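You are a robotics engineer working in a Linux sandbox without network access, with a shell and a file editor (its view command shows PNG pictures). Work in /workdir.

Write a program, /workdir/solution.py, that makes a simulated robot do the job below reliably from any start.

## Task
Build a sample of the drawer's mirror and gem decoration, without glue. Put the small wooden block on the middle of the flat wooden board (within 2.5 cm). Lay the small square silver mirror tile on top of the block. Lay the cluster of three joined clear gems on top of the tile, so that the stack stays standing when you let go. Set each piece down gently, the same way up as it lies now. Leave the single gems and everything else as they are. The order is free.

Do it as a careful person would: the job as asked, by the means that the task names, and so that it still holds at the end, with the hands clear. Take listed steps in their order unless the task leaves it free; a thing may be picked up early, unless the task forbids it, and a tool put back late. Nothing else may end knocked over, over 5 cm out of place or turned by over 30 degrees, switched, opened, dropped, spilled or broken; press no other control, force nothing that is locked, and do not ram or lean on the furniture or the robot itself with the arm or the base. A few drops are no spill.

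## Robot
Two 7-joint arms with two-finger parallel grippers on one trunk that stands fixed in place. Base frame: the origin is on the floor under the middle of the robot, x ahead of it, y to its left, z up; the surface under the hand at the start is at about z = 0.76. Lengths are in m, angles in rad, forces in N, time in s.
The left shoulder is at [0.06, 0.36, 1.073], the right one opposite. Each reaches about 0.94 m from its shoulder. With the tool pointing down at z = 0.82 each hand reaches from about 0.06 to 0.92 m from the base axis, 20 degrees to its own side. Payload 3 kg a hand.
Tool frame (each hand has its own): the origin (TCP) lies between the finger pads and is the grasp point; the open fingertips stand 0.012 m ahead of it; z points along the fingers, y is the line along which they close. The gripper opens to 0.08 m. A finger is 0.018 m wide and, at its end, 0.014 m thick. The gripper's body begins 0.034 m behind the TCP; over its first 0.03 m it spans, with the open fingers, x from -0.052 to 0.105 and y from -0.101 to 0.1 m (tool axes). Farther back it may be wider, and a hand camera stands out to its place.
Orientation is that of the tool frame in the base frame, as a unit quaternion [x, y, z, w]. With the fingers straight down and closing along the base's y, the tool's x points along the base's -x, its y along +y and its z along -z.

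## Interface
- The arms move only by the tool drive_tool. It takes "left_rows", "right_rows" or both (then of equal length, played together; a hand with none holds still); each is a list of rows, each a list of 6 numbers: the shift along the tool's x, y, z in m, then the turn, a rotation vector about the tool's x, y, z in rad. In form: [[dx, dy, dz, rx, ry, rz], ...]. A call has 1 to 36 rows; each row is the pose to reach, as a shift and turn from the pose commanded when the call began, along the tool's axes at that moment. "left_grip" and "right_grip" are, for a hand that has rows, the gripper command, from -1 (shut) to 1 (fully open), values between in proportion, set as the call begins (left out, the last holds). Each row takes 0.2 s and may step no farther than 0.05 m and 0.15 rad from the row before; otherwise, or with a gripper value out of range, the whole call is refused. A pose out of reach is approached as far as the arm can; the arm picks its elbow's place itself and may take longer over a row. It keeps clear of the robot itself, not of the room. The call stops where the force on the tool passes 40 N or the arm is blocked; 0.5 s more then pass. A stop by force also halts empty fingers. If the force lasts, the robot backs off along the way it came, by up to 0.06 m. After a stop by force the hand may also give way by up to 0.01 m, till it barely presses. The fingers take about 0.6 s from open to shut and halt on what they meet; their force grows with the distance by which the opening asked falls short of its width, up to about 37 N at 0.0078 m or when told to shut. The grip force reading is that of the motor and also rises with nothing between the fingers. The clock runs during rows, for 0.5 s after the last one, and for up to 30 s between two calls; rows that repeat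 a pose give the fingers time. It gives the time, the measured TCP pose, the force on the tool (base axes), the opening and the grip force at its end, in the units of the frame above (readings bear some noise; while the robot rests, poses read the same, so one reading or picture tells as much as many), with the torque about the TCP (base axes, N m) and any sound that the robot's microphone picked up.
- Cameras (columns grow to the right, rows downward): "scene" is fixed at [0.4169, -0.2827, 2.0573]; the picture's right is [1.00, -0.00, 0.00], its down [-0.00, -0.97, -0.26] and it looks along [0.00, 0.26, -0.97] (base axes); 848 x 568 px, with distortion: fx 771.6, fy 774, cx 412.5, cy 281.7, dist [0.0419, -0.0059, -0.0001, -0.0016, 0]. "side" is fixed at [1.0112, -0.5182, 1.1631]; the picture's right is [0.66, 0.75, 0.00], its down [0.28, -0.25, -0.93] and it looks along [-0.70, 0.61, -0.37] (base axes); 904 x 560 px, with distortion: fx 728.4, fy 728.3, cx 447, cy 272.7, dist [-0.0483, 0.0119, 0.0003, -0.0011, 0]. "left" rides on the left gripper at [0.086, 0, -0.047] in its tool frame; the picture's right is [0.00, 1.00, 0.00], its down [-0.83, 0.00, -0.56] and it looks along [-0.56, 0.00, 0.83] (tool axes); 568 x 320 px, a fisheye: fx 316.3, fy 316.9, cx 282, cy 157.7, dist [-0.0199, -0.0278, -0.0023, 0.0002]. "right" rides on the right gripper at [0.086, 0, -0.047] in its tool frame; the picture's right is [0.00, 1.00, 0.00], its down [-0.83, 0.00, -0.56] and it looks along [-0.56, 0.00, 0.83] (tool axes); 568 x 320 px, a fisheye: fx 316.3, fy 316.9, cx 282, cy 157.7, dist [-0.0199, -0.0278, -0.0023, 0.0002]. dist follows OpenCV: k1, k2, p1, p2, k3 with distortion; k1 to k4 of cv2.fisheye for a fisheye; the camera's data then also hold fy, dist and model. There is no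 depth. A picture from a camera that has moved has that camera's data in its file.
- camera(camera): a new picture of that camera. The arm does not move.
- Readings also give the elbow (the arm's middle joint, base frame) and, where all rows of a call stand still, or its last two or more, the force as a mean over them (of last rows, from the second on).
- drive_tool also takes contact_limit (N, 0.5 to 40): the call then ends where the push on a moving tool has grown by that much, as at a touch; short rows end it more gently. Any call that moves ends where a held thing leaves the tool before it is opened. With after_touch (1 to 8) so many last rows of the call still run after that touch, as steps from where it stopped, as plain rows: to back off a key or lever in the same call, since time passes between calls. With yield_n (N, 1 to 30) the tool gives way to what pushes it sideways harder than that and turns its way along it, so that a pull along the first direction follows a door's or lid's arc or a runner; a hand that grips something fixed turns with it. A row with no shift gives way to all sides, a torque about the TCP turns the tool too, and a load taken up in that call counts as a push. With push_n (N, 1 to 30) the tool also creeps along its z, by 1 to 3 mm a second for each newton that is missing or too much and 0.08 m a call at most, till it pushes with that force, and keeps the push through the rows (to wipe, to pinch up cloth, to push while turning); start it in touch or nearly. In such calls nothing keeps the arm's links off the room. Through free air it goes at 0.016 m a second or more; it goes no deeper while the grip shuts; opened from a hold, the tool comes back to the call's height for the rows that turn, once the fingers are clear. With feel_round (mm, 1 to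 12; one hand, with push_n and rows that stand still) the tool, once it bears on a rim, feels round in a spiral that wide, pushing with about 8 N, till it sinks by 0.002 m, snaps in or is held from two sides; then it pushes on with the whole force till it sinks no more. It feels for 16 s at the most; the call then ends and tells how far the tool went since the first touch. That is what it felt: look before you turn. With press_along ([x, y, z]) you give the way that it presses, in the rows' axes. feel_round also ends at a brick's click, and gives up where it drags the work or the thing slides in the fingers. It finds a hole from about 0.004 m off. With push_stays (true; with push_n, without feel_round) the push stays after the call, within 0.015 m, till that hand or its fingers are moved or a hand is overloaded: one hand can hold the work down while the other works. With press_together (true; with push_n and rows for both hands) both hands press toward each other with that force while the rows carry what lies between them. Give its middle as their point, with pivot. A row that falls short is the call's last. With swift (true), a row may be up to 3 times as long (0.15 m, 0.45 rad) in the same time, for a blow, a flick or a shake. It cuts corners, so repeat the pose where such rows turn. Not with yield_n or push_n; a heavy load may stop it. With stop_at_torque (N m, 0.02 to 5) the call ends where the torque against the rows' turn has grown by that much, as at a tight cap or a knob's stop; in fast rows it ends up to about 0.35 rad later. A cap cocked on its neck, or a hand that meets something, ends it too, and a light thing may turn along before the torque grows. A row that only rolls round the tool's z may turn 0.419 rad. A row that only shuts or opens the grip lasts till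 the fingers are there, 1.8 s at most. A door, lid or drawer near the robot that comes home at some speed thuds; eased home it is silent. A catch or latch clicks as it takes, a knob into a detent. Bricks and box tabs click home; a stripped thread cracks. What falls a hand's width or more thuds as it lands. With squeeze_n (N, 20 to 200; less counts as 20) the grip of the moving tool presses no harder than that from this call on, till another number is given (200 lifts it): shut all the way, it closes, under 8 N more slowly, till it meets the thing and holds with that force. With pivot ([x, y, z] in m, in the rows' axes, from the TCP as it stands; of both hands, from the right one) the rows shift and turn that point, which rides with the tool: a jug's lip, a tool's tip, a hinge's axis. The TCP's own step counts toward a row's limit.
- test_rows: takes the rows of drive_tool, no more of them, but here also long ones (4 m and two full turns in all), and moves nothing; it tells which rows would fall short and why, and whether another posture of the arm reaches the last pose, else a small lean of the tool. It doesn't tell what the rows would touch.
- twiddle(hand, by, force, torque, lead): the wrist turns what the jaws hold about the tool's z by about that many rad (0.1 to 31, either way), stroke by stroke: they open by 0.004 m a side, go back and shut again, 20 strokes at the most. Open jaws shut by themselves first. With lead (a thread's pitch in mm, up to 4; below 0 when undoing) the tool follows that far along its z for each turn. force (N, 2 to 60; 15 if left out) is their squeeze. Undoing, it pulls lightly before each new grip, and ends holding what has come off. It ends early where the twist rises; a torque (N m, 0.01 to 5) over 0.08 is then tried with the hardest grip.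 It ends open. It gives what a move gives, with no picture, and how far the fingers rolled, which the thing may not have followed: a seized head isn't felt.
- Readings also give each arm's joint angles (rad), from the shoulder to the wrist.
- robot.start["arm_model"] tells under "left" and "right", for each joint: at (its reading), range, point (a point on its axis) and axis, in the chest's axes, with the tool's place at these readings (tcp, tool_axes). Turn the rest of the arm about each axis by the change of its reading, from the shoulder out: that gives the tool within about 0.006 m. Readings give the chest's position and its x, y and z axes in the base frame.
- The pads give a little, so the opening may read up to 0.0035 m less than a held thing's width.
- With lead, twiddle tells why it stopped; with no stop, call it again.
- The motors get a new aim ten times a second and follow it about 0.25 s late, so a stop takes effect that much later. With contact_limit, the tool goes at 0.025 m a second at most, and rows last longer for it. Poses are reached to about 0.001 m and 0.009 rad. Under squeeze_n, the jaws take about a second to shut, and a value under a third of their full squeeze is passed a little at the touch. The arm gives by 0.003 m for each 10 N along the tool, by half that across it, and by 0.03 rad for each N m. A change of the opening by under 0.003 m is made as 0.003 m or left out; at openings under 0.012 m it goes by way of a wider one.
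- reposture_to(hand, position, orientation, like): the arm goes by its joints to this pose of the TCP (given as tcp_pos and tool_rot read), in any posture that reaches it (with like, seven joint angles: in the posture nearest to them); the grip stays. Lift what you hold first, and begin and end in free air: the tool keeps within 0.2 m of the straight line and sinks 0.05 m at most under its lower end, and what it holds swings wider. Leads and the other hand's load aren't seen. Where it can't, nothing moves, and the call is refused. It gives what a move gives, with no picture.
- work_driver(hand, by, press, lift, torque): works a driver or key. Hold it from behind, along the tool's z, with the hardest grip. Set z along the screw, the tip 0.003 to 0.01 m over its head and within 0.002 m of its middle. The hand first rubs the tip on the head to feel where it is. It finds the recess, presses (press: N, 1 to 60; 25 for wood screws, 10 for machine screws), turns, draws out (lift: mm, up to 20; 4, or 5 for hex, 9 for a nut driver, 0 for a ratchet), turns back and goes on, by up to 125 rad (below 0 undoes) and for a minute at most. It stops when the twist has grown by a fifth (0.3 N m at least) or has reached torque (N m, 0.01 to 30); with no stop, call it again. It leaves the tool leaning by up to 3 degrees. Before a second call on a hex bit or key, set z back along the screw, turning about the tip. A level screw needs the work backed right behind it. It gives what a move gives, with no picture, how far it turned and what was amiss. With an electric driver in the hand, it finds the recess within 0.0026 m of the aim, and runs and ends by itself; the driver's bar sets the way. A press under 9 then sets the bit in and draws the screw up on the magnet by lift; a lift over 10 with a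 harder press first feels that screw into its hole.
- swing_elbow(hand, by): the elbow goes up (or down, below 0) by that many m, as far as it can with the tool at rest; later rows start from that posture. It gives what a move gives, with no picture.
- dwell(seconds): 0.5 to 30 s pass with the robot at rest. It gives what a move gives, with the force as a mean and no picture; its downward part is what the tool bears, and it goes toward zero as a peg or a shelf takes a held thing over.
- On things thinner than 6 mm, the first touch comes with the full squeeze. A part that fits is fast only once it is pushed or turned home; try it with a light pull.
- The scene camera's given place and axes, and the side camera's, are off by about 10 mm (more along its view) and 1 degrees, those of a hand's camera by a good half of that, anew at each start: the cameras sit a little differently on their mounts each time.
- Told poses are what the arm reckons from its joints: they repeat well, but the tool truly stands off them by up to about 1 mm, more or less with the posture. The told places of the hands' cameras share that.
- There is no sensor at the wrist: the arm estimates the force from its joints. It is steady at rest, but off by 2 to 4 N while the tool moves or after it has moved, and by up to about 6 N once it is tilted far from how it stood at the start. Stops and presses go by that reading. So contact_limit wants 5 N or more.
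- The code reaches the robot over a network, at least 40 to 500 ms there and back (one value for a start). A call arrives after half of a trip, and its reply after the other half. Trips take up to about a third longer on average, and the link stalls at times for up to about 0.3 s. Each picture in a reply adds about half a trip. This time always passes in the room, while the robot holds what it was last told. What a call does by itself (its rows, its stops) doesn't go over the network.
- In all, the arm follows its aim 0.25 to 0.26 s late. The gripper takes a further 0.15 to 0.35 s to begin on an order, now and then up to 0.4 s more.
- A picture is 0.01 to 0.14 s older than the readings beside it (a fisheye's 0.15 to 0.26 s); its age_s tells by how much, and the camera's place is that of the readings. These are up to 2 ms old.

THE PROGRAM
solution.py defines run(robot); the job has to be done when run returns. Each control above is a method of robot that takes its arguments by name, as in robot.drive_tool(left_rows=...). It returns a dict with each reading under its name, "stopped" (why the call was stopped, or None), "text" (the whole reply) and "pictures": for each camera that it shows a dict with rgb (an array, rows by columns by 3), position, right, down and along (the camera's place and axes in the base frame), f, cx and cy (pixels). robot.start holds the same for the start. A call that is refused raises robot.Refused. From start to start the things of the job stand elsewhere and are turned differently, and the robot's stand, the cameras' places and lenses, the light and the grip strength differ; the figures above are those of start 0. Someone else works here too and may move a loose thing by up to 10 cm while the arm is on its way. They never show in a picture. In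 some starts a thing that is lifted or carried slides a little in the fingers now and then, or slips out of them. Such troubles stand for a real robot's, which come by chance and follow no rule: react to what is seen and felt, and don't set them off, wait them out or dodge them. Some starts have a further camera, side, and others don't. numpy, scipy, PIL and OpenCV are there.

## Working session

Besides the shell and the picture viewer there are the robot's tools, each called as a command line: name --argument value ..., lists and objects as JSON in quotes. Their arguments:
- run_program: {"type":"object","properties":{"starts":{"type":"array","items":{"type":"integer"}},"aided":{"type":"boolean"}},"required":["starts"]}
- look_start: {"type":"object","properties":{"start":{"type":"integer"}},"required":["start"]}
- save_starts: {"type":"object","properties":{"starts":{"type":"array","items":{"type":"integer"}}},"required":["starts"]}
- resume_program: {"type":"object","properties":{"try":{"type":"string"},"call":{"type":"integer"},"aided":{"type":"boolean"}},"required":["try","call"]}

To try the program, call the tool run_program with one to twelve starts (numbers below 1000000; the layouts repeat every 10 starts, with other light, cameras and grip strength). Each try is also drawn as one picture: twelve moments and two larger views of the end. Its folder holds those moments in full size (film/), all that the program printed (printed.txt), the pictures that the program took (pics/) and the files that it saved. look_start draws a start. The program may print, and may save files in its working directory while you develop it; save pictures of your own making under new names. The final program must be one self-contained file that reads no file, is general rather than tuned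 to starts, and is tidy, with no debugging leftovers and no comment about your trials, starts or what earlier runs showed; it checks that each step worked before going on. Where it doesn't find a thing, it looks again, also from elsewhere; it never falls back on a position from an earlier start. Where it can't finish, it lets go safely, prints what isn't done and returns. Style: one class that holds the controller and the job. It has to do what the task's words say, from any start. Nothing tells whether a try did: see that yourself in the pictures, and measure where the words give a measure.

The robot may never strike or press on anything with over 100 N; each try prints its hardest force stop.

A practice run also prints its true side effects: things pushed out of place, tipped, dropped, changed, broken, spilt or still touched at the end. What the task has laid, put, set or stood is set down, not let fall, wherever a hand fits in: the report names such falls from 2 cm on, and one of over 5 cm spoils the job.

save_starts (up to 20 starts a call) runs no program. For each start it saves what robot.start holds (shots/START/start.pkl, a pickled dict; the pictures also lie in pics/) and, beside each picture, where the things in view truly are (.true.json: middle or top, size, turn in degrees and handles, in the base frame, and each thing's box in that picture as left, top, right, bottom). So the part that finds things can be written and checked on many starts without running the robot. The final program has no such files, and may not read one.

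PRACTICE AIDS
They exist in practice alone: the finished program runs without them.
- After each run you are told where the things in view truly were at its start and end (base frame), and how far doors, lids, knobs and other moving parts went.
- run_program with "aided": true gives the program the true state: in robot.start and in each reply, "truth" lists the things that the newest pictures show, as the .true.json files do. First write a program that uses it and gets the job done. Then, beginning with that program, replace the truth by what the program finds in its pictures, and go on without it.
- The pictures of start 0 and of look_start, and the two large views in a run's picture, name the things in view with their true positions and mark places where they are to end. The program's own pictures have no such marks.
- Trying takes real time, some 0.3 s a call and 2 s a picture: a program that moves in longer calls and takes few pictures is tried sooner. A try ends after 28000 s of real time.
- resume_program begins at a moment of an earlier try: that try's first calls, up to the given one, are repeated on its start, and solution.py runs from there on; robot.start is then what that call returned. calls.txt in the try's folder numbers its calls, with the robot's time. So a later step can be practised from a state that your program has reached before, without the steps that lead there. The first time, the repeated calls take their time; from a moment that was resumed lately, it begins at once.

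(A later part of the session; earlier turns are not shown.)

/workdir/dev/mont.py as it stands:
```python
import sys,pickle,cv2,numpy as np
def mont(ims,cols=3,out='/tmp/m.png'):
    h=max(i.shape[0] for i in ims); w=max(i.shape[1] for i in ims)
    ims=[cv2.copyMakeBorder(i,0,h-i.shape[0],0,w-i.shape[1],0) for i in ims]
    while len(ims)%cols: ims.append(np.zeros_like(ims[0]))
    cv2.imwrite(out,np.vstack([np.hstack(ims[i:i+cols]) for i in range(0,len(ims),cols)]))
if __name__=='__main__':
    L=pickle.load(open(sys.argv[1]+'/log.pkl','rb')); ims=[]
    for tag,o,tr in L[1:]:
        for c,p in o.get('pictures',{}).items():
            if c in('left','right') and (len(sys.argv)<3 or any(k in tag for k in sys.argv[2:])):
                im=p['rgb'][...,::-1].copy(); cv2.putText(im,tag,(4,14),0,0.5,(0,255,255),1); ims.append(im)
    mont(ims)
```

```bash
cd /workdir; sed -n 420,1000p dev/main.py
```

```text
        """The pose that best fits the rim near this one, and the rim points found on each side."""
        mount = None if view.camera in self.mounts else np.zeros(6)
        for slack in (0.018, 0.008, 0.003):
            rim = self.board_rim(view, pose, slack)
            pose, mount = self.solve_board([view], [rim], pose, mount)
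        on_rim = abs(self.rim_misfit(view, pose, rim)) < 0.002
        return pose, np.bincount(rim[1][on_rim], minlength=4)

    def spot_board(self, view, centre):
        """The board's pose if at least three of its sides show near centre."""
        pose, support = self.fit_board(view, self.board_guesses(view, centre, 0.16, 1)[0])
        return pose if np.sort(support)[1] >= 6 and support.sum() >= 45 else None

    def board_moved(self, view):
        """Check the board against its known pose, and follow it if it has left that."""
        _, found, in_view = self.board_rim(view, self.board, 0.004)
        found, in_view = np.bincount(found, minlength=4), np.bincount(in_view, minlength=4)
        if (found >= 0.4 * in_view - 2).all():
            return False
        guesses = (self.board, self.board_guesses(view, self.board[:2], 0.12, 1)[0])
        pose, support = max((self.fit_board(view, guess) for guess in guesses),
                            key=lambda fit: fit[1].sum())
        if support.sum() < found.sum() + 6:
            return False
        self.set_board(pose)
        return True

    def set_board(self, pose):
        if self.board is not None:
            self.shift_stack(pose[:2] - self.board[:2])
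        self.board = pose

    def calibrate(self, board):
        """Find how the hand's camera truly sits from several views of the board."""
        views, rims = [], []
        for yaw, z, back in ((0.0, 0.95, 0.03), (-1.0, 0.93, 0.02), (1.0, 0.93, 0.02), (0.0, 0.86, 0.0)):
            view = self.look_from(board[:2] - back * self.heading(yaw), z, yaw)
            pose = self.spot_board(view, board[:2])
            if pose is not None:
                board = np.r_[pose[:2], board[2] + self.wrap(pose[2] - board[2], np.pi)]
                views.append(view)
                rims.append(self.board_rim(view, board, 0.003))
        if len(views) < 3:
            return False
        mount = np.zeros(6)
        for _ in range(3):
            board, mount = self.solve_board(views, rims, board, mount)
            errors = [self.rim_misfit(view, board, rim) for view, rim in zip(views, rims)]
            rims = [self.board_rim(view, board, 0.002) for view in views]
        if any(len(error) < 30 or np.median(abs(error)) > 0.0007 for error in errors):
            return False
        self.mounts[self.hand] = mount
        self.set_board(board)
        return True

    # ---------------------------------------------------------------- seeing the pieces

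    def square_score(self, slopes, half, cell):
        """How well the four edges of a square show around each place of a top view."""
        window = np.dstack(np.meshgrid(*[cell * np.arange(-10, 11)] * 2))
        size, best = slopes[0].shape[1::-1], 0
        for yaw in np.radians(np.arange(0, 90, 10)):
            weakness = 0
            for angle in (yaw, yaw + np.pi / 2):
                cos, sin = self.heading(angle).astype(np.float32)
                u, v = np.moveaxis(self.turned(window, -angle), 2, 0)
                line = (np.exp(-2 * (u / cell) ** 2) * (abs(v) < 0.009)).astype(np.float32)
                line /= line.sum()
                across = cv2.filter2D(slopes[0] * cos + slopes[1] * sin, -1, line)
                along = cv2.filter2D(np.linalg.norm(slopes[1] * cos - slopes[0] * sin, axis=2), -1, line)
                edge = cv2.dilate(np.linalg.norm(across, axis=2) - 0.7 * along, np.ones((2, 2)))
                edge = np.log1p(np.clip(edge, 0, 0.2) / 0.01)
                for reach in (-half / cell, half / cell):
                    shift = np.array([[1, 0, reach * cos], [0, 1, reach * sin]])
                    weakness = weakness + 1 / (0.2 + cv2.warpAffine(edge, shift, size))
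            best = np.maximum(best, 1.25 / weakness)
        return best

    def candidates(self, view, piece, centre, reach, count):
        """Points of the picture that look most like the top of the piece."""
        cell = 0.0015 if view.camera == "scene" else 0.001
        z = TABLE + 0.004 + HEIGHT[piece]
        places, colour, seen = self.top_view(view, centre, np.add(reach, 0.04), cell, z)
        seen = cv2.erode(seen, np.ones((5, 5)))
        soft = cv2.GaussianBlur(colour, (0, 0), 0.8)
        slopes = [cv2.Sobel(soft, -1, *way, ksize=1) * seen[..., None] for way in ((1, 0), (0, 1))]
        wood, grain = self.woodiness(colour), np.clip(np.hypot(*slopes)[..., 0] / 0.12, 0, 1)
        radius = np.hypot(*np.meshgrid(*[np.arange(-0.039, 0.0391, cell)] * 2))

        def ring(values, inner, outer):
            return self.mean_over(values, seen, (radius >= inner) & (radius < outer))

        if piece == "block":
            score = ring(wood, 0, 0.009) - 0.5 * ring(wood, 0.027, 0.037) - 0.5
            score += 0.7 * self.square_score(slopes, 0.011, cell) - 0.5 * ring(grain, 0.027, 0.037)
        elif piece == "tile":
            busy = np.maximum(grain, colour[..., 0] < -0.9)
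            score = self.square_score(slopes, 0.011, cell)
            score -= 0.5 * (ring(wood, 0, 0.009) + ring(busy, 0.02, 0.032))
        else:
            score = ring(grain * (1 - 0.7 * wood), 0, 0.018) - ring(grain, 0.026, 0.038)
        score[(abs(places - centre) > reach).any(-1) | (seen < 1)] = -1
        return [np.r_[places[i], z] for i in self.peaks(score, places, count, 0.025)]

    def match(self, view, piece, poses, blur, model=None):
        """For each pose, how well the picture shows the piece there, from about 0 to 1."""
        edges = self.placed(self.outlines[piece] if model is None else model, poses)
        sight = view.origin - edges[:, :, 0]
        facing = ((edges[:, :, 2:] - poses[:, None, None, :3]) * sight[:, :, None]).sum(-1).max(-1)
        ends = self.project(view, edges[:, :, :2])
        run = ends[:, :, 1] - ends[:, :, 0]
        length = np.linalg.norm(run, axis=-1) + 1e-6
        count = 2 if piece == "cluster" else 4
        shares = (np.arange(count, dtype=np.float32) + 0.5) / count
        pixels = ends[:, :, :1] + run[:, :, None] * shares[:, None]
        scale = view.lens["f"] / np.linalg.norm(view.origin - poses[0, :3])
        dx, dy = (self.sample(slope, pixels).mean(2) for slope in self.slopes(view, blur * scale))
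        step = np.linalg.norm(dx * run[..., 1:] - dy * run[..., :1], axis=-1) / length
        strength = np.log1p(np.minimum(step, 0.5) / 0.03) / np.log1p(0.5 / 0.03)
        strength[self.sample(view.free, pixels).min(2) < 0.99] = 0.3
        weight = (facing > 0.05 * np.linalg.norm(sight, axis=-1)) * np.minimum(length / (0.008 * scale), 1)
        score = (strength * weight).sum(1) / np.maximum(weight.sum(1), 1e-6)
        if piece == "cluster":
            facets = np.r_[self.gem_rings(0.008, 0.002, 1.75), self.gem_rings(0.004, 0.004, 1.75)]
            grain = cv2.GaussianBlur(view.grain, (0, 0), max(0.5, blur * scale))
            inside, around = (self.mean_at(view, grain, self.placed(points.reshape(-1, 3), poses))
                              for points in (facets, self.gem_rings(0.0135, 0.001, 1.75)))
            return (score + inside - around) / 2
        face = self.outlines[piece][:, 1] * [0.6, 0.6, 0] + [0, 0, HEIGHT[piece]]
        warmth = self.mean_at(view, view.colour[..., 1].copy(), self.placed(face, poses))
        wrong = 0.3 - warmth if piece == "block" else warmth - 0.3
        return score - np.clip(2.5 * wrong, 0, 0.5)

    def fit(self, view, piece, guess, reach):
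        """Score and pose of the best match within reach of the guess, at the guess's height."""
        def around(centre, count, step, turns):
            shifts = step * np.arange(-count, count + 1)
            return centre + np.stack(np.meshgrid(shifts, shifts, [0], turns), -1).reshape(-1, 4)

        poses = around(guess, round(reach / 0.0015), 0.0015, np.arange(0, SYMMETRY[piece], 0.131))
        scores = self.match(view, piece, poses, 0.001)
        fits = []
        for i in self.peaks(scores, poses * [1, 1, 0, 0.01], 3, 0.0028):
            pose = poses[i]
            for step, blur in ((0.0006, 0.0005), (0.0002, 0.0003)):
                near = around(pose, 2, step, np.arange(-2, 3) * step / 0.014)
                near_scores = self.match(view, piece, near, blur)
                pose = near[near_scores.argmax()]
            fits.append((near_scores.max(), pose))
        return max(fits, key=lambda fit: fit[0])

    def resting_poses(self, view, piece, top):
        """The ways the piece can rest so that its top shows where this point does."""
        poses = []
        for level in {TABLE, BOARD_TOP, GOAL_LEVEL[piece]}:
            share = (level + HEIGHT[piece] - view.origin[2]) / (top[2] - view.origin[2])
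            xy = (view.origin + share * (top - view.origin))[:2]
            if level == TABLE:
                possible = self.outside_board(xy) > -0.004
            elif level == BOARD_TOP:
                possible = self.outside_board(xy) < 0.004
            else:
                possible = np.linalg.norm(xy - self.stack_middle()) < 0.015
            if possible:
                poses.append(np.r_[xy, level, 0])
        return poses

    def spot(self, view, piece, centre, reach):
        """Poses at which the picture may show the piece, the likeliest first."""
        fits = [self.fit(view, piece, guess, 0.006)
                for top in self.candidates(view, piece, centre, reach, 3)
                for guess in self.resting_poses(view, piece, top)]
        fits.sort(key=lambda fit: -fit[0])
        return [pose for score, pose in fits if score > GOOD_MATCH - 0.08][:3]

    def confirm(self, piece, guess, outlooks):
        """Look at the guessed piece from each (shift, height, yaw) till two looks agree."""
        seen = []
        for shift, z, yaw in outlooks:
            view = self.look_from(guess[:2] + shift, z, yaw)
            score, pose = self.fit(view, piece, guess, 0.009)
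            if score > GOOD_MATCH:
                if any(np.linalg.norm(pose[:2] - other[:2]) < 0.004 for other in seen):
                    self.where[piece] = pose
                    return view
                seen.append(pose)
            elif not seen and z >= SAFE_Z:
                break
        return None

    # ---------------------------------------------------------------- searching

    def sweep(self):
        """Places from which the hand cameras together see the whole work area."""
        places = [np.array([x, y]) for x in (0.46, 0.62, 0.30, 0.76) for y in (0.13, 0.40)]
        for side in (SIDE[self.hand], -SIDE[self.hand]):
            yield from (xy * [1, side] for xy in places)

    def survey(self):
        self.park()
        self.scene = self.look("scene")

    def find_board(self):
        """Find the board, and calibrate the working hand's camera on it if that is still to do."""
        def lookouts():
            if self.board is not None:
                yield from [self.board[:2]] * 2
                self.survey()
            yield from (pose[:2] for pose in self.board_guesses(self.scene, WORK_CENTRE, WORK_REACH, 3))
            yield from self.sweep()

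        for xy in lookouts():
            self.choose_hand(xy)
            try:
                pose = self.spot_board(self.look_from(xy - [0.03, 0], SAFE_Z), xy)
                if pose is not None and self.hand in self.mounts:
                    return self.set_board(pose)
                if pose is not None and self.calibrate(pose):
                    return None
            except RuntimeError as trouble:
                print(f"Looking for the board: {trouble}.")
        raise LookupError("the board was not found")

    def lookouts(self, piece):
        """Places and hand yaws from which to look for a piece, the most promising first."""
        if piece in self.where:
            last = self.where[piece][:2]
            yield from ((last, yaw) for yaw in (0.0, 1.2, -1.2))
            self.survey()
        for top in self.candidates(self.scene, piece, WORK_CENTRE, WORK_REACH, 4):
            yield top[:2], 0.0
        for yaw in (0.0, 0.8):
            yield from ((xy, yaw) for xy in self.sweep())

    def find(self, piece):
        """Search till the piece is seen from close by; returns that view."""
        for xy, yaw in self.lookouts(piece):
            self.choose_hand(xy, self.board[:2])
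            if self.hand not in self.mounts:
                self.find_board()
            try:
                view = self.look_from(xy - 0.03 * self.heading(yaw), SAFE_Z, yaw)
                for guess in self.spot(view, piece, xy + 0.025 * self.heading(yaw), 0.16):
                    aside = 0.05 if self.position[1] > guess[1] else -0.05
                    close = self.confirm(piece, guess, (
                        ([0, -aside], SAFE_Z, yaw), (0, guess[2] + 0.14, yaw), (0, guess[2] + 0.10, yaw)))
                    if close is not None:
                        return close
            except RuntimeError as trouble:
                print(f"Looking for the {piece}: {trouble}.")
        raise LookupError(f"the {piece} was not found")

    # ---------------------------------------------------------------- picking up

    def grasp_option(self, piece, pose, yaw, shift):
        """A grasp at this hand yaw, shifted along the finger width, with the room that it has."""
        across = self.turned(self.rim_points(piece, pose)[:, :2] - pose[:2], -yaw)[:, 1]
        middle, half = (across.max() + across.min()) / 2, np.ptp(across) / 2
        xy = pose[:2] + self.turned([shift, middle], yaw)
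        finger = np.dstack(np.meshgrid(np.linspace(-0.009, 0.009, 10), half + np.linspace(0, 0.021, 12)))
        swept = xy + self.turned(np.r_[finger, -finger], yaw)
        level = pose[2] + GRASP_HEIGHT[piece]
        return SimpleNamespace(
            xy=xy, yaw=yaw, shift=shift, opening=2 * half + 0.010, offset=-np.array([shift, middle]),
            swept=swept, room=self.clearance(swept, level, piece))

    def plan_grasp(self, view, piece, pose):
        """The best square grasp; failing that, one that only serves to move the piece into the open."""
        def cost(grasp):
            landing = grasp.swept[np.tile(np.arange(12) > 1, 2)].reshape(-1, 2)
            clutter = self.mean_at(view, (view.grain > 0.5).astype(np.float32),
                                   np.c_[landing, np.full(len(landing), pose[2])])
            blocked = sum(np.linalg.norm(xy - pose[:2]) < 0.01 and abs(self.wrap(yaw - grasp.yaw, np.pi)) < 0.3
                          for xy, yaw in self.blocked_grasps)
            return (abs(grasp.yaw) + 8 * clutter + 3 * blocked + 200 * abs(grasp.shift)
                    - 500 * min(grasp.room, 0.004))

        spacing = np.pi / 3 if piece == "cluster" else np.pi / 2
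        yaws = self.wrap(pose[3] + np.pi / 2, spacing) + spacing * np.arange(-2, 3)
        options = [self.grasp_option(piece, pose, yaw, 0.0) for yaw in yaws if abs(yaw) < 1.7]
        options = [grasp for grasp in options if grasp.room > 0.0015]
        leaning = piece != "block" and self.clearance(self.rim_points(piece, pose)[:, :2], pose[2], piece) < -0.001
        square = bool(options) and not leaning
        if not square:
            options = [self.grasp_option(piece, pose, yaw, shift)
                       for yaw in np.radians(np.arange(-90, 91, 5)) for shift in np.linspace(-0.012, 0.012, 13)]
        grasp = min(options, key=cost)
        grasp.square = square
        return grasp

    def pick(self, view, piece):
        """Take the piece that this view shows; tells whether it sits square in the fingers."""
        pose = self.where[piece]
        grasp = self.plan_grasp(view, piece, pose)
        self.blocked_grasps.append((pose[:2], grasp.yaw))
        standing = [other[2] + HEIGHT[name] for name, other in self.where.items()
                    if np.linalg.norm(other[:2] - pose[:2]) < 0.08]
        self.travel(grasp.xy, max(pose[2] + 0.04, max(standing) + FINGERTIP + 0.005), grasp.yaw)
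        score, closer = self.fit(self.look(), piece, pose, 0.006)
        if score < GOOD_MATCH - 0.1:
            self.blocked_grasps.pop()
            raise RuntimeError(f"the {piece} is no longer where it was")
        if grasp.square and score > GOOD_MATCH:
            pose = self.where[piece] = closer
            spacing = np.pi / 3 if piece == "cluster" else np.pi / 2
            yaw = grasp.yaw + self.wrap(pose[3] + np.pi / 2 - grasp.yaw, spacing)
            grasp = self.grasp_option(piece, pose, yaw, 0.0)
            grasp.square = True
        self.set_opening(grasp.opening)
        self.move(np.r_[grasp.xy, self.position[2]], grasp.yaw)

        z = pose[2] + GRASP_HEIGHT[piece] + FINGERTIP
        if piece == "block" or pose[2] > BOARD_TOP:
            self.move(np.r_[grasp.xy, z + 0.0003], step=0.002, contact_limit=7)
        elif self.feel_down(z, 0.002) is None:
            raise RuntimeError(f"the fingers did not come down beside the {piece}")
        self.blocked_grasps.pop()

        self.set_opening(WIDTH[piece] - 0.0022)
        if self.gripping() and self.reading("gripper_force") < 8:
            self.set_opening(self.asked_opening - 0.003)
        if not self.gripping():
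            raise RuntimeError(f"the fingers missed the {piece}")
        self.held = SimpleNamespace(
            piece=piece, offset=grasp.offset, yaw=pose[3] - grasp.yaw,
            depth=FINGERTIP + GRASP_HEIGHT[piece])
        return grasp.square and self.reading("width") < WIDTH[piece] + 0.002

    # ---------------------------------------------------------------- carrying and setting down

    def held_pose(self):
        held = self.held
        return np.r_[self.position[:2] + self.turned(held.offset, self.yaw),
                     self.position[2] - held.depth, held.yaw + self.yaw]

    def move_piece(self, xy, level, yaw=None):
        """Carry the held piece so that its middle comes to xy and its underside to level."""
        held = self.held
        offset = self.turned(held.offset, self.yaw if yaw is None else yaw)
        try:
            self.move(np.r_[xy - offset, level + held.depth], yaw, step=0.02, settle=0)
        finally:
            self.check_hold()

    def check_hold(self):
        piece = self.held.piece
        self.where[piece] = self.held_pose()
        if not self.gripping():
            self.held = None
            raise RuntimeError(f"the {piece} slipped out of the fingers")

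    def measure_slide(self, view):
        """See how far the piece has slid in the fingers: the block down, the others along them."""
        held, pose = self.held, self.held_pose()
        model = self.outlines[held.piece]
        if held.piece != "cluster":
            run = self.turned(model[:, 1, :2] - model[:, 0, :2], held.yaw)
            model = model[abs(run[:, 1]) > 0.005]
        if held.piece == "block":
            slides, way = np.arange(-0.003, 0.0121, 0.0004), np.array([0, 0, -1, 0])
        else:
            slides, way = np.arange(-0.012, 0.0121, 0.0004), np.r_[self.heading(self.yaw), 0, 0]
        scores = self.match(view, held.piece, pose + slides[:, None] * way, 0.0005, model)
        slide = slides[(scores - 5 * abs(slides)).argmax()]
        if held.piece == "block":
            held.depth += max(slide, 0)
        else:
            held.offset = held.offset + [slide, 0]

    def carry_block(self):
        """Take the block to the board's middle, with a look before and after the board's rim."""
        self.move_piece(self.held_pose()[:2], CARRY_LEVEL)
        for _ in range(8):
            path = np.linspace(self.held_pose()[:2], self.board[:2], 200)
            gaps = self.outside_board(path)
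            marks = [mark for mark in (0.025, -0.015) if gaps[0] > mark + 0.008]
            self.move_piece(path[np.argmax(gaps < marks[0])] if marks else path[-1], CARRY_LEVEL, 0.0)
            view = self.look()
            self.board_moved(view)
            self.measure_slide(view)
            if np.linalg.norm(self.held_pose()[:2] - self.board[:2]) < 0.005:
                return
            if self.held.depth > FINGERTIP + GRASP_HEIGHT["block"] + 0.0055:
                raise RuntimeError("the block slid down in the fingers")
        raise RuntimeError("the middle of the board was not reached")

    def carry_to_stack(self):
        """Take the held piece to just above the stack, with a look at both from beside it."""
        piece, below = self.held.piece, PIECES[self.built - 1]
        above = GOAL_LEVEL[piece] + 0.005
        aside = self.held_pose()[1] - self.stack_middle()[1]
        level = CARRY_LEVEL if abs(aside) > 0.055 else above
        self.move_piece(self.held_pose()[:2], level)
        self.move_piece(self.stack_middle() + [0.04, np.copysign(0.06, aside)], level, 0.0)
        view = self.look()
        self.measure_slide(view)
        moved = self.board_moved(view)
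        score, pose = self.fit(view, below, self.where[below], 0.008)
        if score > GOOD_MATCH:
            self.shift_stack(pose[:2] - self.where[below][:2])
        elif moved or not self.failures[below]:
            self.failures[below] += 1
            self.set_aside()
            raise RuntimeError(f"the {below} was not seen in its place")
        if abs(self.held.offset[0]) > 0.007:
            self.set_aside()
            raise RuntimeError(f"the {piece} slid too far in the fingers")
        if level < above:
            self.move_piece(self.held_pose()[:2], above)
        self.move_piece(self.stack_middle(), above)

    def set_down(self, level, leeway):
        """Lower the held piece and let go of it if it comes to rest within leeway of level."""
        touch = self.feel_down(level + self.held.depth, leeway)
        self.check_hold()
        if touch is None:
            return False
        self.held = None
        self.withdraw()
        return True

    def withdraw(self):
        """Open a little and rise clear of whatever is between the fingers."""
        if self.asked_opening < FULL_OPENING:
            self.set_opening(max(self.reading("width"), self.asked_opening) + 0.008)
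        self.drive(self.position + [0, 0, 0.035], step=0.007, settle=0)

    def set_aside(self):
        """Lay the held piece on the nearer free end of the board."""
        here = self.held_pose()
        ends = self.board[:2] + np.outer([-0.065, 0.065], self.heading(self.board[2]))
        end = min(ends, key=lambda xy: np.linalg.norm(xy - here[:2])
                  - min(self.clearance(xy, BOARD_TOP, self.held.piece), 0.04) * 10)
        path = np.linspace(here[:2], end, 20)
        level = CARRY_LEVEL
        if self.built and np.linalg.norm(path - self.stack_middle(), axis=1).min() < 0.055:
            level = GOAL_LEVEL[PIECES[self.built]] + 0.005
        self.move_piece(here[:2], level)
        self.move_piece(end, level)
        if not self.set_down(BOARD_TOP, 0.012):
            raise RuntimeError("the end of the board was not felt")

    def let_go(self):
        """After a failed step: set down what is still held and lift the hand clear."""
        if self.held is not None and self.gripping():
            self.feel_down(TABLE + self.held.depth, 0.016)
            self.where[self.held.piece] = self.held_pose()
        self.held = None
        if self.position[2] < TABLE + 0.08:
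            self.withdraw()

    # ---------------------------------------------------------------- the job

    def in_place(self, piece):
        pose = self.where[piece]
        return (abs(pose[2] - GOAL_LEVEL[piece]) < 0.001
                and np.linalg.norm(pose[:2] - self.stack_middle()) < TOLERANCE[piece])

    def see_on_stack(self, piece):
        """A close view that confirms the piece at its height on the stack, or None."""
        guess = np.r_[self.where[piece][:2], GOAL_LEVEL[piece], 0]
        z = guess[2]
        return self.confirm(piece, guess, (
            (0, z + 0.06, 0.0), (0, z + 0.13, 0.0), (0, z + 0.13, 0.7), (0, z + 0.07, 0.7)))

    def take_stock(self):
        """After a failed step: find the board again and see how much of the stack still stands."""
        self.find_board()
        piece = PIECES[self.built]
        if piece in self.where and np.linalg.norm(self.where[piece][:2] - self.stack_middle()) < 0.02:
            if self.see_on_stack(piece) is not None:
                return
        while self.built and self.see_on_stack(PIECES[self.built - 1]) is None:
            self.built -= 1

    def lay(self, piece):
        """One attempt at getting the next piece into its place and seeing it there."""
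        view = self.find(piece)
        if not self.in_place(piece):
            if not self.pick(view, piece):
                return self.set_aside()
            if piece == "block":
                self.carry_block()
            else:
                self.carry_to_stack()
            if not self.set_down(GOAL_LEVEL[piece], 0.008 if piece == "block" else 0.0025):
                self.set_aside()
                raise RuntimeError(f"the {piece} met no support at the right height")
            view = self.see_on_stack(piece)
            if view is None:
                raise RuntimeError(f"the {piece} is not where it was set down")
        if self.board_moved(view):
            raise RuntimeError("the board has moved")
        if self.in_place(piece):
            self.built += 1
        return None

    def build(self):
        self.hand = "right"
        self.park()
        self.hand = "left"
        self.survey()
        self.find_board()
        in_doubt = False
        for _ in range(MAX_ROUNDS):
            try:
                if in_doubt:
                    self.take_stock()
                    in_doubt = False
                self.lay(PIECES[self.built])
            except RuntimeError as trouble:
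                print(f"Trying again: {trouble}.")
                self.let_go()
                in_doubt = True
            if self.built == len(PIECES):
                return

    def run(self):
        try:
            self.build()
        except (LookupError, RuntimeError, self.robot.Refused) as trouble:
            print(f"Giving up: {trouble}.")
        try:
            self.let_go()
            self.park()
        except (RuntimeError, self.robot.Refused) as trouble:
            print(f"The hand could not be parked: {trouble}.")
        if self.built == len(PIECES):
            print("Done: block, tile and cluster stand stacked on the middle of the board.")
        else:
            print(f"Not done: the {', '.join(PIECES[self.built:])} could not be put in place.")


def run(robot):
    SampleBuilder(robot).run()
```

```bash
cd /workdir/dev; ls; cat build.sh; cat tail.py; cat ed.py; cat rep.py; cat off.py; cat t7.py; cat t8.py
```

```text
base.py
build.sh
data.py
ed.py
main.py
mont.py
mounts.pkl
off.py
pics.py
rep.py
t1.py
t2.py
t3.py
t4.py
t5.py
t6.py
t7.py
t8.py
tail.py
tl.py
v1.py
v2.py
x_sweep.py
#!/bin/bash
# usage: build.sh [extra.py]  -> dev build of solution.py
cd /workdir
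if [ -n "$1" ]; then sed "/^#EXTRA/r $1" dev/tail.py > /tmp/tail.py; else cp dev/tail.py /tmp/tail.py; fi
cat dev/main.py /tmp/tail.py > solution.py; python -m py_compile solution.py && rm -rf __pycache__; wc -l dev/main.py


# ======== development only ========
import pickle as _pickle, sys as _sys, time as _time, traceback as _tb
class _Rec:
    def __init__(s, robot):
        s.r = robot; s.start = robot.start; s.Refused = robot.Refused; s.log = [('start', {}, dict(robot.start))]; s.notes = []
    def _call(s, name, k):
        f = _sys._getframe(2); chain = []
        while f and len(chain) < 9:
            if 'self' in f.f_locals and f.f_code.co_name not in ('send', 'drive', 'run', 'build', 'look_from'): chain.append(f.f_code.co_name)
            f = f.f_back
        o = getattr(s.r, name)(**k); s.log.append(('/'.join(chain[::-1]), k, dict(o))); return o
    def drive_tool(s, **k): return s._call('drive_tool', k)
    def camera(s, **k): return s._call('camera', k)
class _Dev(SampleBuilder):
    def note(s, *a): s.robot.notes.append((len(s.robot.log) - 1,) + a)
    def fit(s, view, piece, guess, reach, *a):
        r = super().fit(view, piece, guess, reach, *a); s.note('fit', _sys._getframe(1).f_code.co_name, piece, r[0], r[1].copy()); return r
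    def measure_slide(s, view):
        super().measure_slide(view); s.note('held', '', s.held.piece, 0, s.held_pose())
    def calibrate(s, board):
        r = super().calibrate(board); s.note('cal', s.hand, r, s.mounts.get(s.hand), s.board); return r
    def board_moved(s, view):
        r = super().board_moved(view); s.note('board', '', r, 0, s.board.copy()); return r
#EXTRA
def run(robot):
    rec = _Rec(robot); t = _time.process_time()
    try: _Dev(rec).run()
    except Exception: print(_tb.format_exc())
    finally:
        _pickle.dump((rec.log, rec.notes), open('rec.pkl', 'wb'))
        print('calls', len(rec.log), 'pics', sum('camera' in k for _, k, _ in rec.log), 'cpu %.0f' % (_time.process_time() - t))
def edit(pairs,path='/workdir/dev/main.py'):
    s=open(path).read()
    for a,b in pairs:
        assert s.count(a)==1,(s.count(a),a)
        s=s.replace(a,b)
    open(path,'w').write(s)
def method(name,new,path='/workdir/dev/main.py'):
    """replace a whole method (decorators stay)"""
    import re
    s=open(path).read()
    m=re.search(r'^    def %s\(.*?(?=^\n    (?:def|@|# ---)|^\n\ndef )'%name,s,re.S|re.M); assert m,name
    open(path,'w').write(s[:m.start()]+new.strip('\n')+'\n'+s[m.end():])
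"""rep.py RUN [-a] [i0 i1]: what the program saw against the truth."""
import sys,pickle,numpy as np
N={'wooden block':'block','mirror tile':'tile','gem cluster':'cluster','trial board':'board'}
H={'block':0.024,'tile':0.002,'cluster':0.006}; P={'block':90,'tile':90,'cluster':120}
def load(d):
    log,notes=pickle.load(open(d+'/rec.pkl','rb')); T=[]; cur={}
    for tag,k,o in log:
        t=o.get('truth') or []; t=t['things'] if isinstance(t,dict) else t
        now={N[x['name']]:x for x in t if x['name'] in N}; cur={**cur,**now}; T.append((cur,now))
    return log,notes,T
def true_pose(n,x):
    c=np.array(x['centre']); a=np.radians(x['yaw'])
    if n=='cluster': c[:2]+=0.00295*np.array([-np.sin(a),np.cos(a)])
    return np.r_[c[:2],c[2]-H[n]/2,a-np.pi/2]
def err(n,pose,t):
    if n not in t: return None
    q=true_pose(n,t[n]); d=(pose-q)[:3]*1000
    return np.r_[d,(np.degrees(pose[3]-q[3])+P[n]/2)%P[n]-P[n]/2]
if __name__=='__main__':
    a=[x for x in sys.argv[2:] if x[0]!='-']; i0,i1=(int(a[0]),int(a[1])) if a else (0,9999)
    log,notes,T=load(sys.argv[1]); by={}; prev={}
    for n in notes: by.setdefault(n[0],[]).append(n[1:])
    for i,(tag,k,o) in enumerate(log):
        s=''
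        h='left' if 'left_rows' in k else 'right' if 'right_rows' in k else None
        if h and ('-a' in sys.argv or o['stopped']): s+=f" {h[0]} t{o['time_s']} {o[h+'_tcp_pos']} w{o[h+'_width']} g{o[h+'_gripper_force']} F{o[h+'_ft_force'][2]}"+(' STOP '+o['stopped'].split(': ',1)[-1][:32] if o['stopped'] else '')
        for n in by.get(i,[]):
            if n[0] in('fit','held'):
                e=err(n[2],n[4],T[i][0]); s+=f" {n[0][0]}:{n[2][0]} {n[3]:.2f}"+(str(n[4].round(3)) if e is None else '(far)' if np.hypot(*e[:2])>20 else '(%.1f %.1f %.0f %.0f°)'%tuple(e))
            elif n[0]=='cal': s+=f" cal {n[1]} {n[2]}"+(f" err {np.round((n[4][:2]-T[i][0]['board']['centre'][:2])*1000,1)}" if n[2] and 'board' in T[i][0] else '')
            elif n[0]=='board': s+=f" board MOVED {n[4].round(3)}" if n[2] else ''
            else: s+=' '+str(n)
        if '-t' in sys.argv:
            for n,x in T[i][1].items():
                key=(x['centre'],x['yaw'],x['tilt'])
                if prev.get(n)!=key: s+=f' |{n} {key}'
                prev[n]=key
        if s and i0<=i<=i1: print(i,tag.replace('lay/','').replace('/look','')+s)
"""offline views of recorded runs"""
import sys,glob,pickle,numpy as np,cv2
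sys.path.insert(0,'/workdir/dev')
import main as M
from rep import load,true_pose,err
from mont import mont
np.set_printoptions(precision=2,suppress=True,linewidth=200)
class Fake:
    def camera(s,camera): return s.reply
def views(d,want=lambda tag:True):
    log,notes,T=load(d); r=Fake(); r.start=log[0][2]; b=M.SampleBuilder(r)
    mounts={n[2]:n[4] for n in notes if n[1]=='cal' and n[3]}
    b.mounts=mounts
    for i,(tag,k,o) in enumerate(log):
        if 'time_s' in o: b.readings=o
        if 'camera' in k:
            c=k['camera']
            if c!='scene':
                b.hand=c; b.yaw=(M.Rotation.from_quat(b.reading('tool_rot'))*M.POINT_DOWN.inv()).as_rotvec()[2]
            if want(tag) or 'find_board' in tag:
                r.reply=o; v=b.look(c); t=T[i][0]
                if 'board' in t: b.board=np.r_[t['board']['centre'][:2],np.radians(t['board']['yaw'])]
                if want(tag): yield i,tag,b,v,t,T[i][1]
def draw(b,v,piece,pose,im=None,col=(0,255,0),s=1):
    if im is None: im=cv2.resize(v.lens['rgb'][...,::-1],None,fx=s,fy=s,interpolation=cv2.INTER_CUBIC)
    for a,c in b.project(v,b.rim_points(piece,pose)).reshape(-1,2,2):
        cv2.line(im,tuple(np.round((a+.5)*s-.5).astype(int).tolist()),tuple(np.round((c+.5)*s-.5).astype(int).tolist()),col,1)
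    return im
import sys; sys.path.insert(0,'/workdir/dev')
from off import *
from multiprocessing import Pool
cv2.setNumThreads(1)
def job(d):
    R=[]
    for i,tag,b,v,t,now in views(d,lambda t:'sweeping' in t):
        if b.hand not in b.mounts: continue
        c=b.position[:2]+[0.055,0]
        for piece in M.PIECES:
            b.built=0
            rank=None
            for k,top in enumerate(b.candidates(v,piece,c,0.16,4)):
                for g in b.resting_poses(v,piece,top):
                    if g[2]>M.BOARD_TOP+0.001: continue
                    sc,p=b.fit(v,piece,g,0.006); e=err(piece,p,t); ok=e is not None and np.hypot(*e[:2])<6
                    if ok and rank is None: rank=k
                    px=b.project(v,p[:3]+[0,0,M.HEIGHT[piece]/2]); crop=cv2.getRectSubPix(v.lens['rgb'],(80,80),tuple(map(float,px)))
                    R.append(dict(d=d,i=i,piece=piece,ok=ok,score=sc,pose=p,crop=crop,rank=k,rel=p[:2]-b.position[:2]))
            if piece in t:
                q=true_pose(piece,t[piece]); rel=q[:2]-b.position[:2]
                if -0.045<rel[0]<0.17 and abs(rel[1])<0.155 and rank is None:
                    px=b.project(v,q[:3]); crop=cv2.getRectSubPix(v.lens['rgb'],(80,80),tuple(map(float,px)))
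                    R.append(dict(d=d,i=i,piece=piece,ok='missed',score=b.fit(v,piece,q,0.002)[0],pose=q,crop=crop,rank=9,rel=rel))
    return R
if __name__=='__main__':
    if len(sys.argv)>1: R=sum(Pool(2).map(job,sorted(glob.glob('runs/009*'))),[]); pickle.dump(R,open('/tmp/R.pkl','wb'))
    R=pickle.load(open('/tmp/R.pkl','rb'))
    for r in R: r['ok']=r['ok'] if r['ok']=='missed' else bool(r['ok'])
    ims=[]
    for piece in M.PIECES:
        tr=sorted([r for r in R if r['piece']==piece and r['ok'] is True],key=lambda r:r['score']); fa=sorted([r for r in R if r['piece']==piece and r['ok'] is False],key=lambda r:-r['score']); mi=[r for r in R if r['piece']==piece and r['ok']=='missed']
        print(piece,'true',len(tr),np.array([r['score'] for r in tr[:8]]),np.median([r['score'] for r in tr]),'ranks',np.bincount([r['rank'] for r in tr]),'false',np.array([r['score'] for r in fa[:12]]),'>.48:',sum(r['score']>.48 for r in fa),'missed',[(round(r['score'],2),r['rel'].round(2)) for r in mi])
        for row in ((mi+tr)[:10],fa[:10]):
            for r in row:
                im=cv2.resize(r['crop'][...,::-1],None,fx=2,fy=2,interpolation=cv2.INTER_CUBIC); cv2.putText(im,'%s %.2f'%(str(r['ok'])[0],r['score']),(2,12),0,0.45,(0,0,255),1); ims.append(im)
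    mont(ims,10)
import sys; sys.path.insert(0,'/workdir/dev')
from off import *
R=pickle.load(open('/tmp/R.pkl','rb'))
for r in R: r['ok']=r['ok'] if r['ok']=='missed' else bool(r['ok'])
for d in sorted({r['d'] for r in R}):
    for i,tag,b,v,t,now in views(d,lambda t:'sweeping' in t):
        col=v.colour.copy(); br=col[...,0]>0; col[...,2]-=np.median(col[...,2][br&(col[...,1]<0.15)])
        gx,gy=b.slopes(v,1.0); g=np.sqrt((gx**2+gy**2).sum(-1))
        soft=cv2.GaussianBlur(col,(0,0),1.5)
        for r in R:
            if r['d']!=d or r['i']!=i or r['score']<0.35: continue
            p=r['pose']; piece=r['piece']; r0={'block':.021,'tile':.021,'cluster':.026}[piece]
            xy=(p[:2]+(r0+np.linspace(0,0.014,5))[:,None,None]*b.heading(np.arange(36)*np.pi/18)).reshape(-1,2)
            px=b.project(v,np.c_[xy,np.full(len(xy),p[2])]); free=v.free.copy()
            hull=cv2.convexHull(np.round(b.project(v,b.rim_points(piece,p))).astype(np.int32)); cv2.fillConvexPoly(free,hull,0); cv2.polylines(free,[hull],True,0,5)
            seen=b.sample(free,px)>0.99; c=b.sample(soft,px)[seen]; gg=b.sample(g,px)[seen]; onb=b.outside_board(xy)[seen]<0.003
            tab=(abs(c[:,1]-0.03)<0.15)&(abs(c[:,2])<0.06)&(c[:,0]>-0.8)
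            r['smooth']=np.mean(gg<0.12); r['tab']=np.mean(tab|onb); r['bare']=np.mean((tab&(gg<0.12))|onb); r['n']=seen.mean()
            face=b.placed(b.outlines[piece][:,1]*[.6,.6,0]+[0,0,M.HEIGHT[piece]],p[None])[0]; fp=b.project(v,face)
            r['in']=np.mean(b.sample(g,fp)>0.15); r['inc']=b.sample(soft,fp).mean(0)
pickle.dump(R,open('/tmp/R2.pkl','wb'))
ims=[]
for piece in M.PIECES:
    S=[r for r in R if r['piece']==piece and 'bare' in r]; tr=[r for r in S if r['ok'] is True]
    for k in('bare','in'): print(piece,k,np.sort([r[k] for r in tr]))
    print(' colour',np.min([r['inc'] for r in tr],0),np.max([r['inc'] for r in tr],0))
    fa=sorted([r for r in S if r['ok'] is False],key=lambda r:-(r['score']-max(0,0.8-r['bare'])))
    for r in fa[:20]:
        im=cv2.resize(r['crop'][...,::-1],None,fx=2,fy=2,interpolation=cv2.INTER_CUBIC); cv2.putText(im,'%.2f b%.2f i%.2f'%(r['score'],r['bare'],r['in']),(2,12),0,0.45,(0,0,255),1); ims.append(im)
mont(ims,10)
print([(r['d'],r['i']) for r in R if r['ok']=='missed'])
```

```bash
cd /workdir; ls runs; cat runs/008_start2/printed.txt | head -50; ls runs/008_start2; cat dev/pics.py
```

```text
002_start0
003_start0
003_start1
003_start2
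003_start3
003_start4
004_start0
004_start1
004_start6
005_start0
005_start3
005_start5
005_start7
007_start2
008_start2
008_start4
009_start10
009_start11
009_start12
009_start13
009_start14
009_start15
009_start16
009_start17
009_start18
009_start19
Done: block, tile and cluster stand stacked on the middle of the board.
calls 123 pics 34 cpu 15
calls.txt
film
film.png
pics
printed.txt
rec.pkl
solution.py
"""pics.py RUN i j k ...: montage of the pictures taken in these calls"""
import sys,pickle,cv2; sys.path.insert(0,'/workdir/dev')
from mont import mont
log,_=pickle.load(open(sys.argv[1]+'/rec.pkl','rb')); ims=[]; ids=[]
for a in sys.argv[2:]: ids+=list(range(int(a.split('-')[0]),int(a.split('-')[-1])+1))
for i in ids:
    for c,p in log[i][2].get('pictures',{}).items():
        im=p['rgb'][...,::-1].copy()
        if im.shape[0]>320: im=cv2.resize(im,(478,320),interpolation=cv2.INTER_AREA)
        cv2.putText(im,f'{i} {log[i][0][-40:]}',(4,14),0,0.45,(0,0,255),1); ims.append(im)
mont(ims,min(3,len(ims)))
```

View /workdir/start0/pics/000_scene.png

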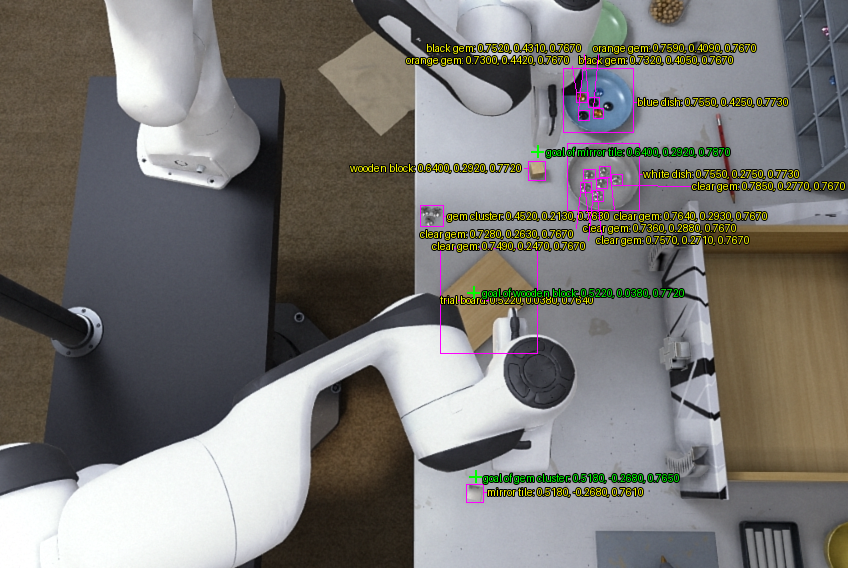

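```bash
cd /workdir; python dev/rep.py runs/008_start2 | cut -c1-260; ls /tmp/R.pkl /tmp/R2.pkl
```

```text
18 find_board/calibrate cal left True err [0.2 0.1]
21 find f:b 0.80(0.5 0.3 0 -0°) f:b 0.35(far) f:b 0.55(far)
23 find/confirm f:b 0.85(0.5 0.5 0 -0°)
26 find/confirm f:b 0.84(0.5 0.1 0 -0°)
29 pick f:b 0.83(0.9 -0.1 0 -0°)
36 carry_block h:b 0.00(1.7 -0.3 -1 0°)
38 carry_block h:b 0.00(1.9 -0.2 -0 0°)
40 carry_block h:b 0.00(1.0 -0.8 -0 0°)
41 set_down/feel_down l t86.6 [0.6731, 0.0274, 0.7933] w0.0216 g16.8 F1.8 STOP the force on the tool changed by
44 see_on_stack/confirm f:b 0.68(0.5 0.0 0 2°)
47 see_on_stack/confirm f:b 0.80(0.0 -0.4 0 0°)
62 find/find_board/calibrate cal right True err [-1.4  0.1]
65 find f:t 0.89(0.4 0.3 0 1°) f:t 0.26(far) f:t 0.24(far)
67 find/confirm f:t 0.90(-0.5 -0.1 0 0°)
70 find/confirm f:t 0.85(-0.4 -0.1 0 1°)
72 pick f:t 0.47(-0.5 0.3 0 1°)
76 pick/feel_down r t161.6 [0.6566, -0.3351, 0.772] w0.0336 g0.0 F0.2 STOP the force on the tool changed by
80 carry_to_stack h:t 0.00(-0.3 0.9 -1 1°) f:b 0.69(-2.3 -0.2 0 1°)
83 set_down/feel_down r t177.0 [0.6692, 0.0281, 0.8049] w0.0237 g17.0 F1.4 STOP the force on the tool changed by
88 see_on_stack/confirm f:t 0.77(-0.2 0.2 0 0°)
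90 see_on_stack/confirm f:t 0.92(-0.4 0.2 0 2°)
94 find f:c 0.75(-0.5 0.4 0 -0°) f:c 0.39(far) f:c 0.49(far)
96 find/confirm f:c 0.75(-0.1 0.4 0 -2°)
99 find/confirm f:c 0.72(-0.1 0.2 0 1°)
102 pick f:c 0.70(0.6 -0.0 0 -1°)
106 pick/feel_down l t223.3 [0.7447, 0.1543, 0.773] w0.0474 g0.1 F1.2 STOP the force on the tool changed by
110 carry_to_stack h:c 0.00(-0.7 -0.2 0 0°) f:t 0.86(1.6 -0.9 0 -1°)
113 set_down/feel_down l t235.3 [0.672, 0.0293, 0.8079] w0.036 g17.3 F-0.1 STOP the force on the tool changed by
118 see_on_stack/confirm f:c 0.70(0.7 0.5 0 -2°)
120 see_on_stack/confirm f:c 0.67(0.1 0.5 0 -1°)
/tmp/R.pkl
/tmp/R2.pkl
```

```bash
cd /workdir; time python dev/t8.py
```

```text
block bare [0.51 0.64 0.67 0.69 0.74 0.8  0.82 0.86 0.88 0.94 0.94 0.94 0.96 0.97 0.97 0.97 0.99 1.   1.   1.  ]
block in [0.  0.  0.  0.  0.  0.  0.  0.  0.  0.  0.  0.  0.  0.  0.  0.  0.  0.  0.3 0.4]
 colour [-0.31  0.24  0.05] [0.   0.47 0.12]
tile bare [0.64 0.68 0.74 0.84 0.87 0.89 1.   1.   1.   1.   1.   1.   1.   1.   1.   1.   1.   1.  ]
tile in [0.   0.   0.   0.   0.   0.   0.   0.   0.   0.   0.   0.   0.   0.   0.   0.   0.   0.19]
 colour [-0.53  0.07  0.01] [-0.01  0.2   0.03]
cluster bare [0.83 0.89 0.98 0.99 1.   1.   1.   1.   1.   1.   1.   1.   1.   1.   1.   1.   1.   1.   1.   1.   1.   1.   1.   1.   1.   1.  ]
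cluster in [0.71 0.71 0.75 0.79 0.79 0.79 0.79 0.79 0.79 0.79 0.83 0.83 0.83 0.83 0.83 0.88 0.88 0.88 0.88 0.88 0.92 0.92 0.92 0.92 0.96 1.  ]
 colour [-0.48  0.03 -0.03] [-0.18  0.17  0.01]
[('runs/009_start14', 30)]
real	0m9.511s
user	0m9.247s
sys	0m0.436s
```

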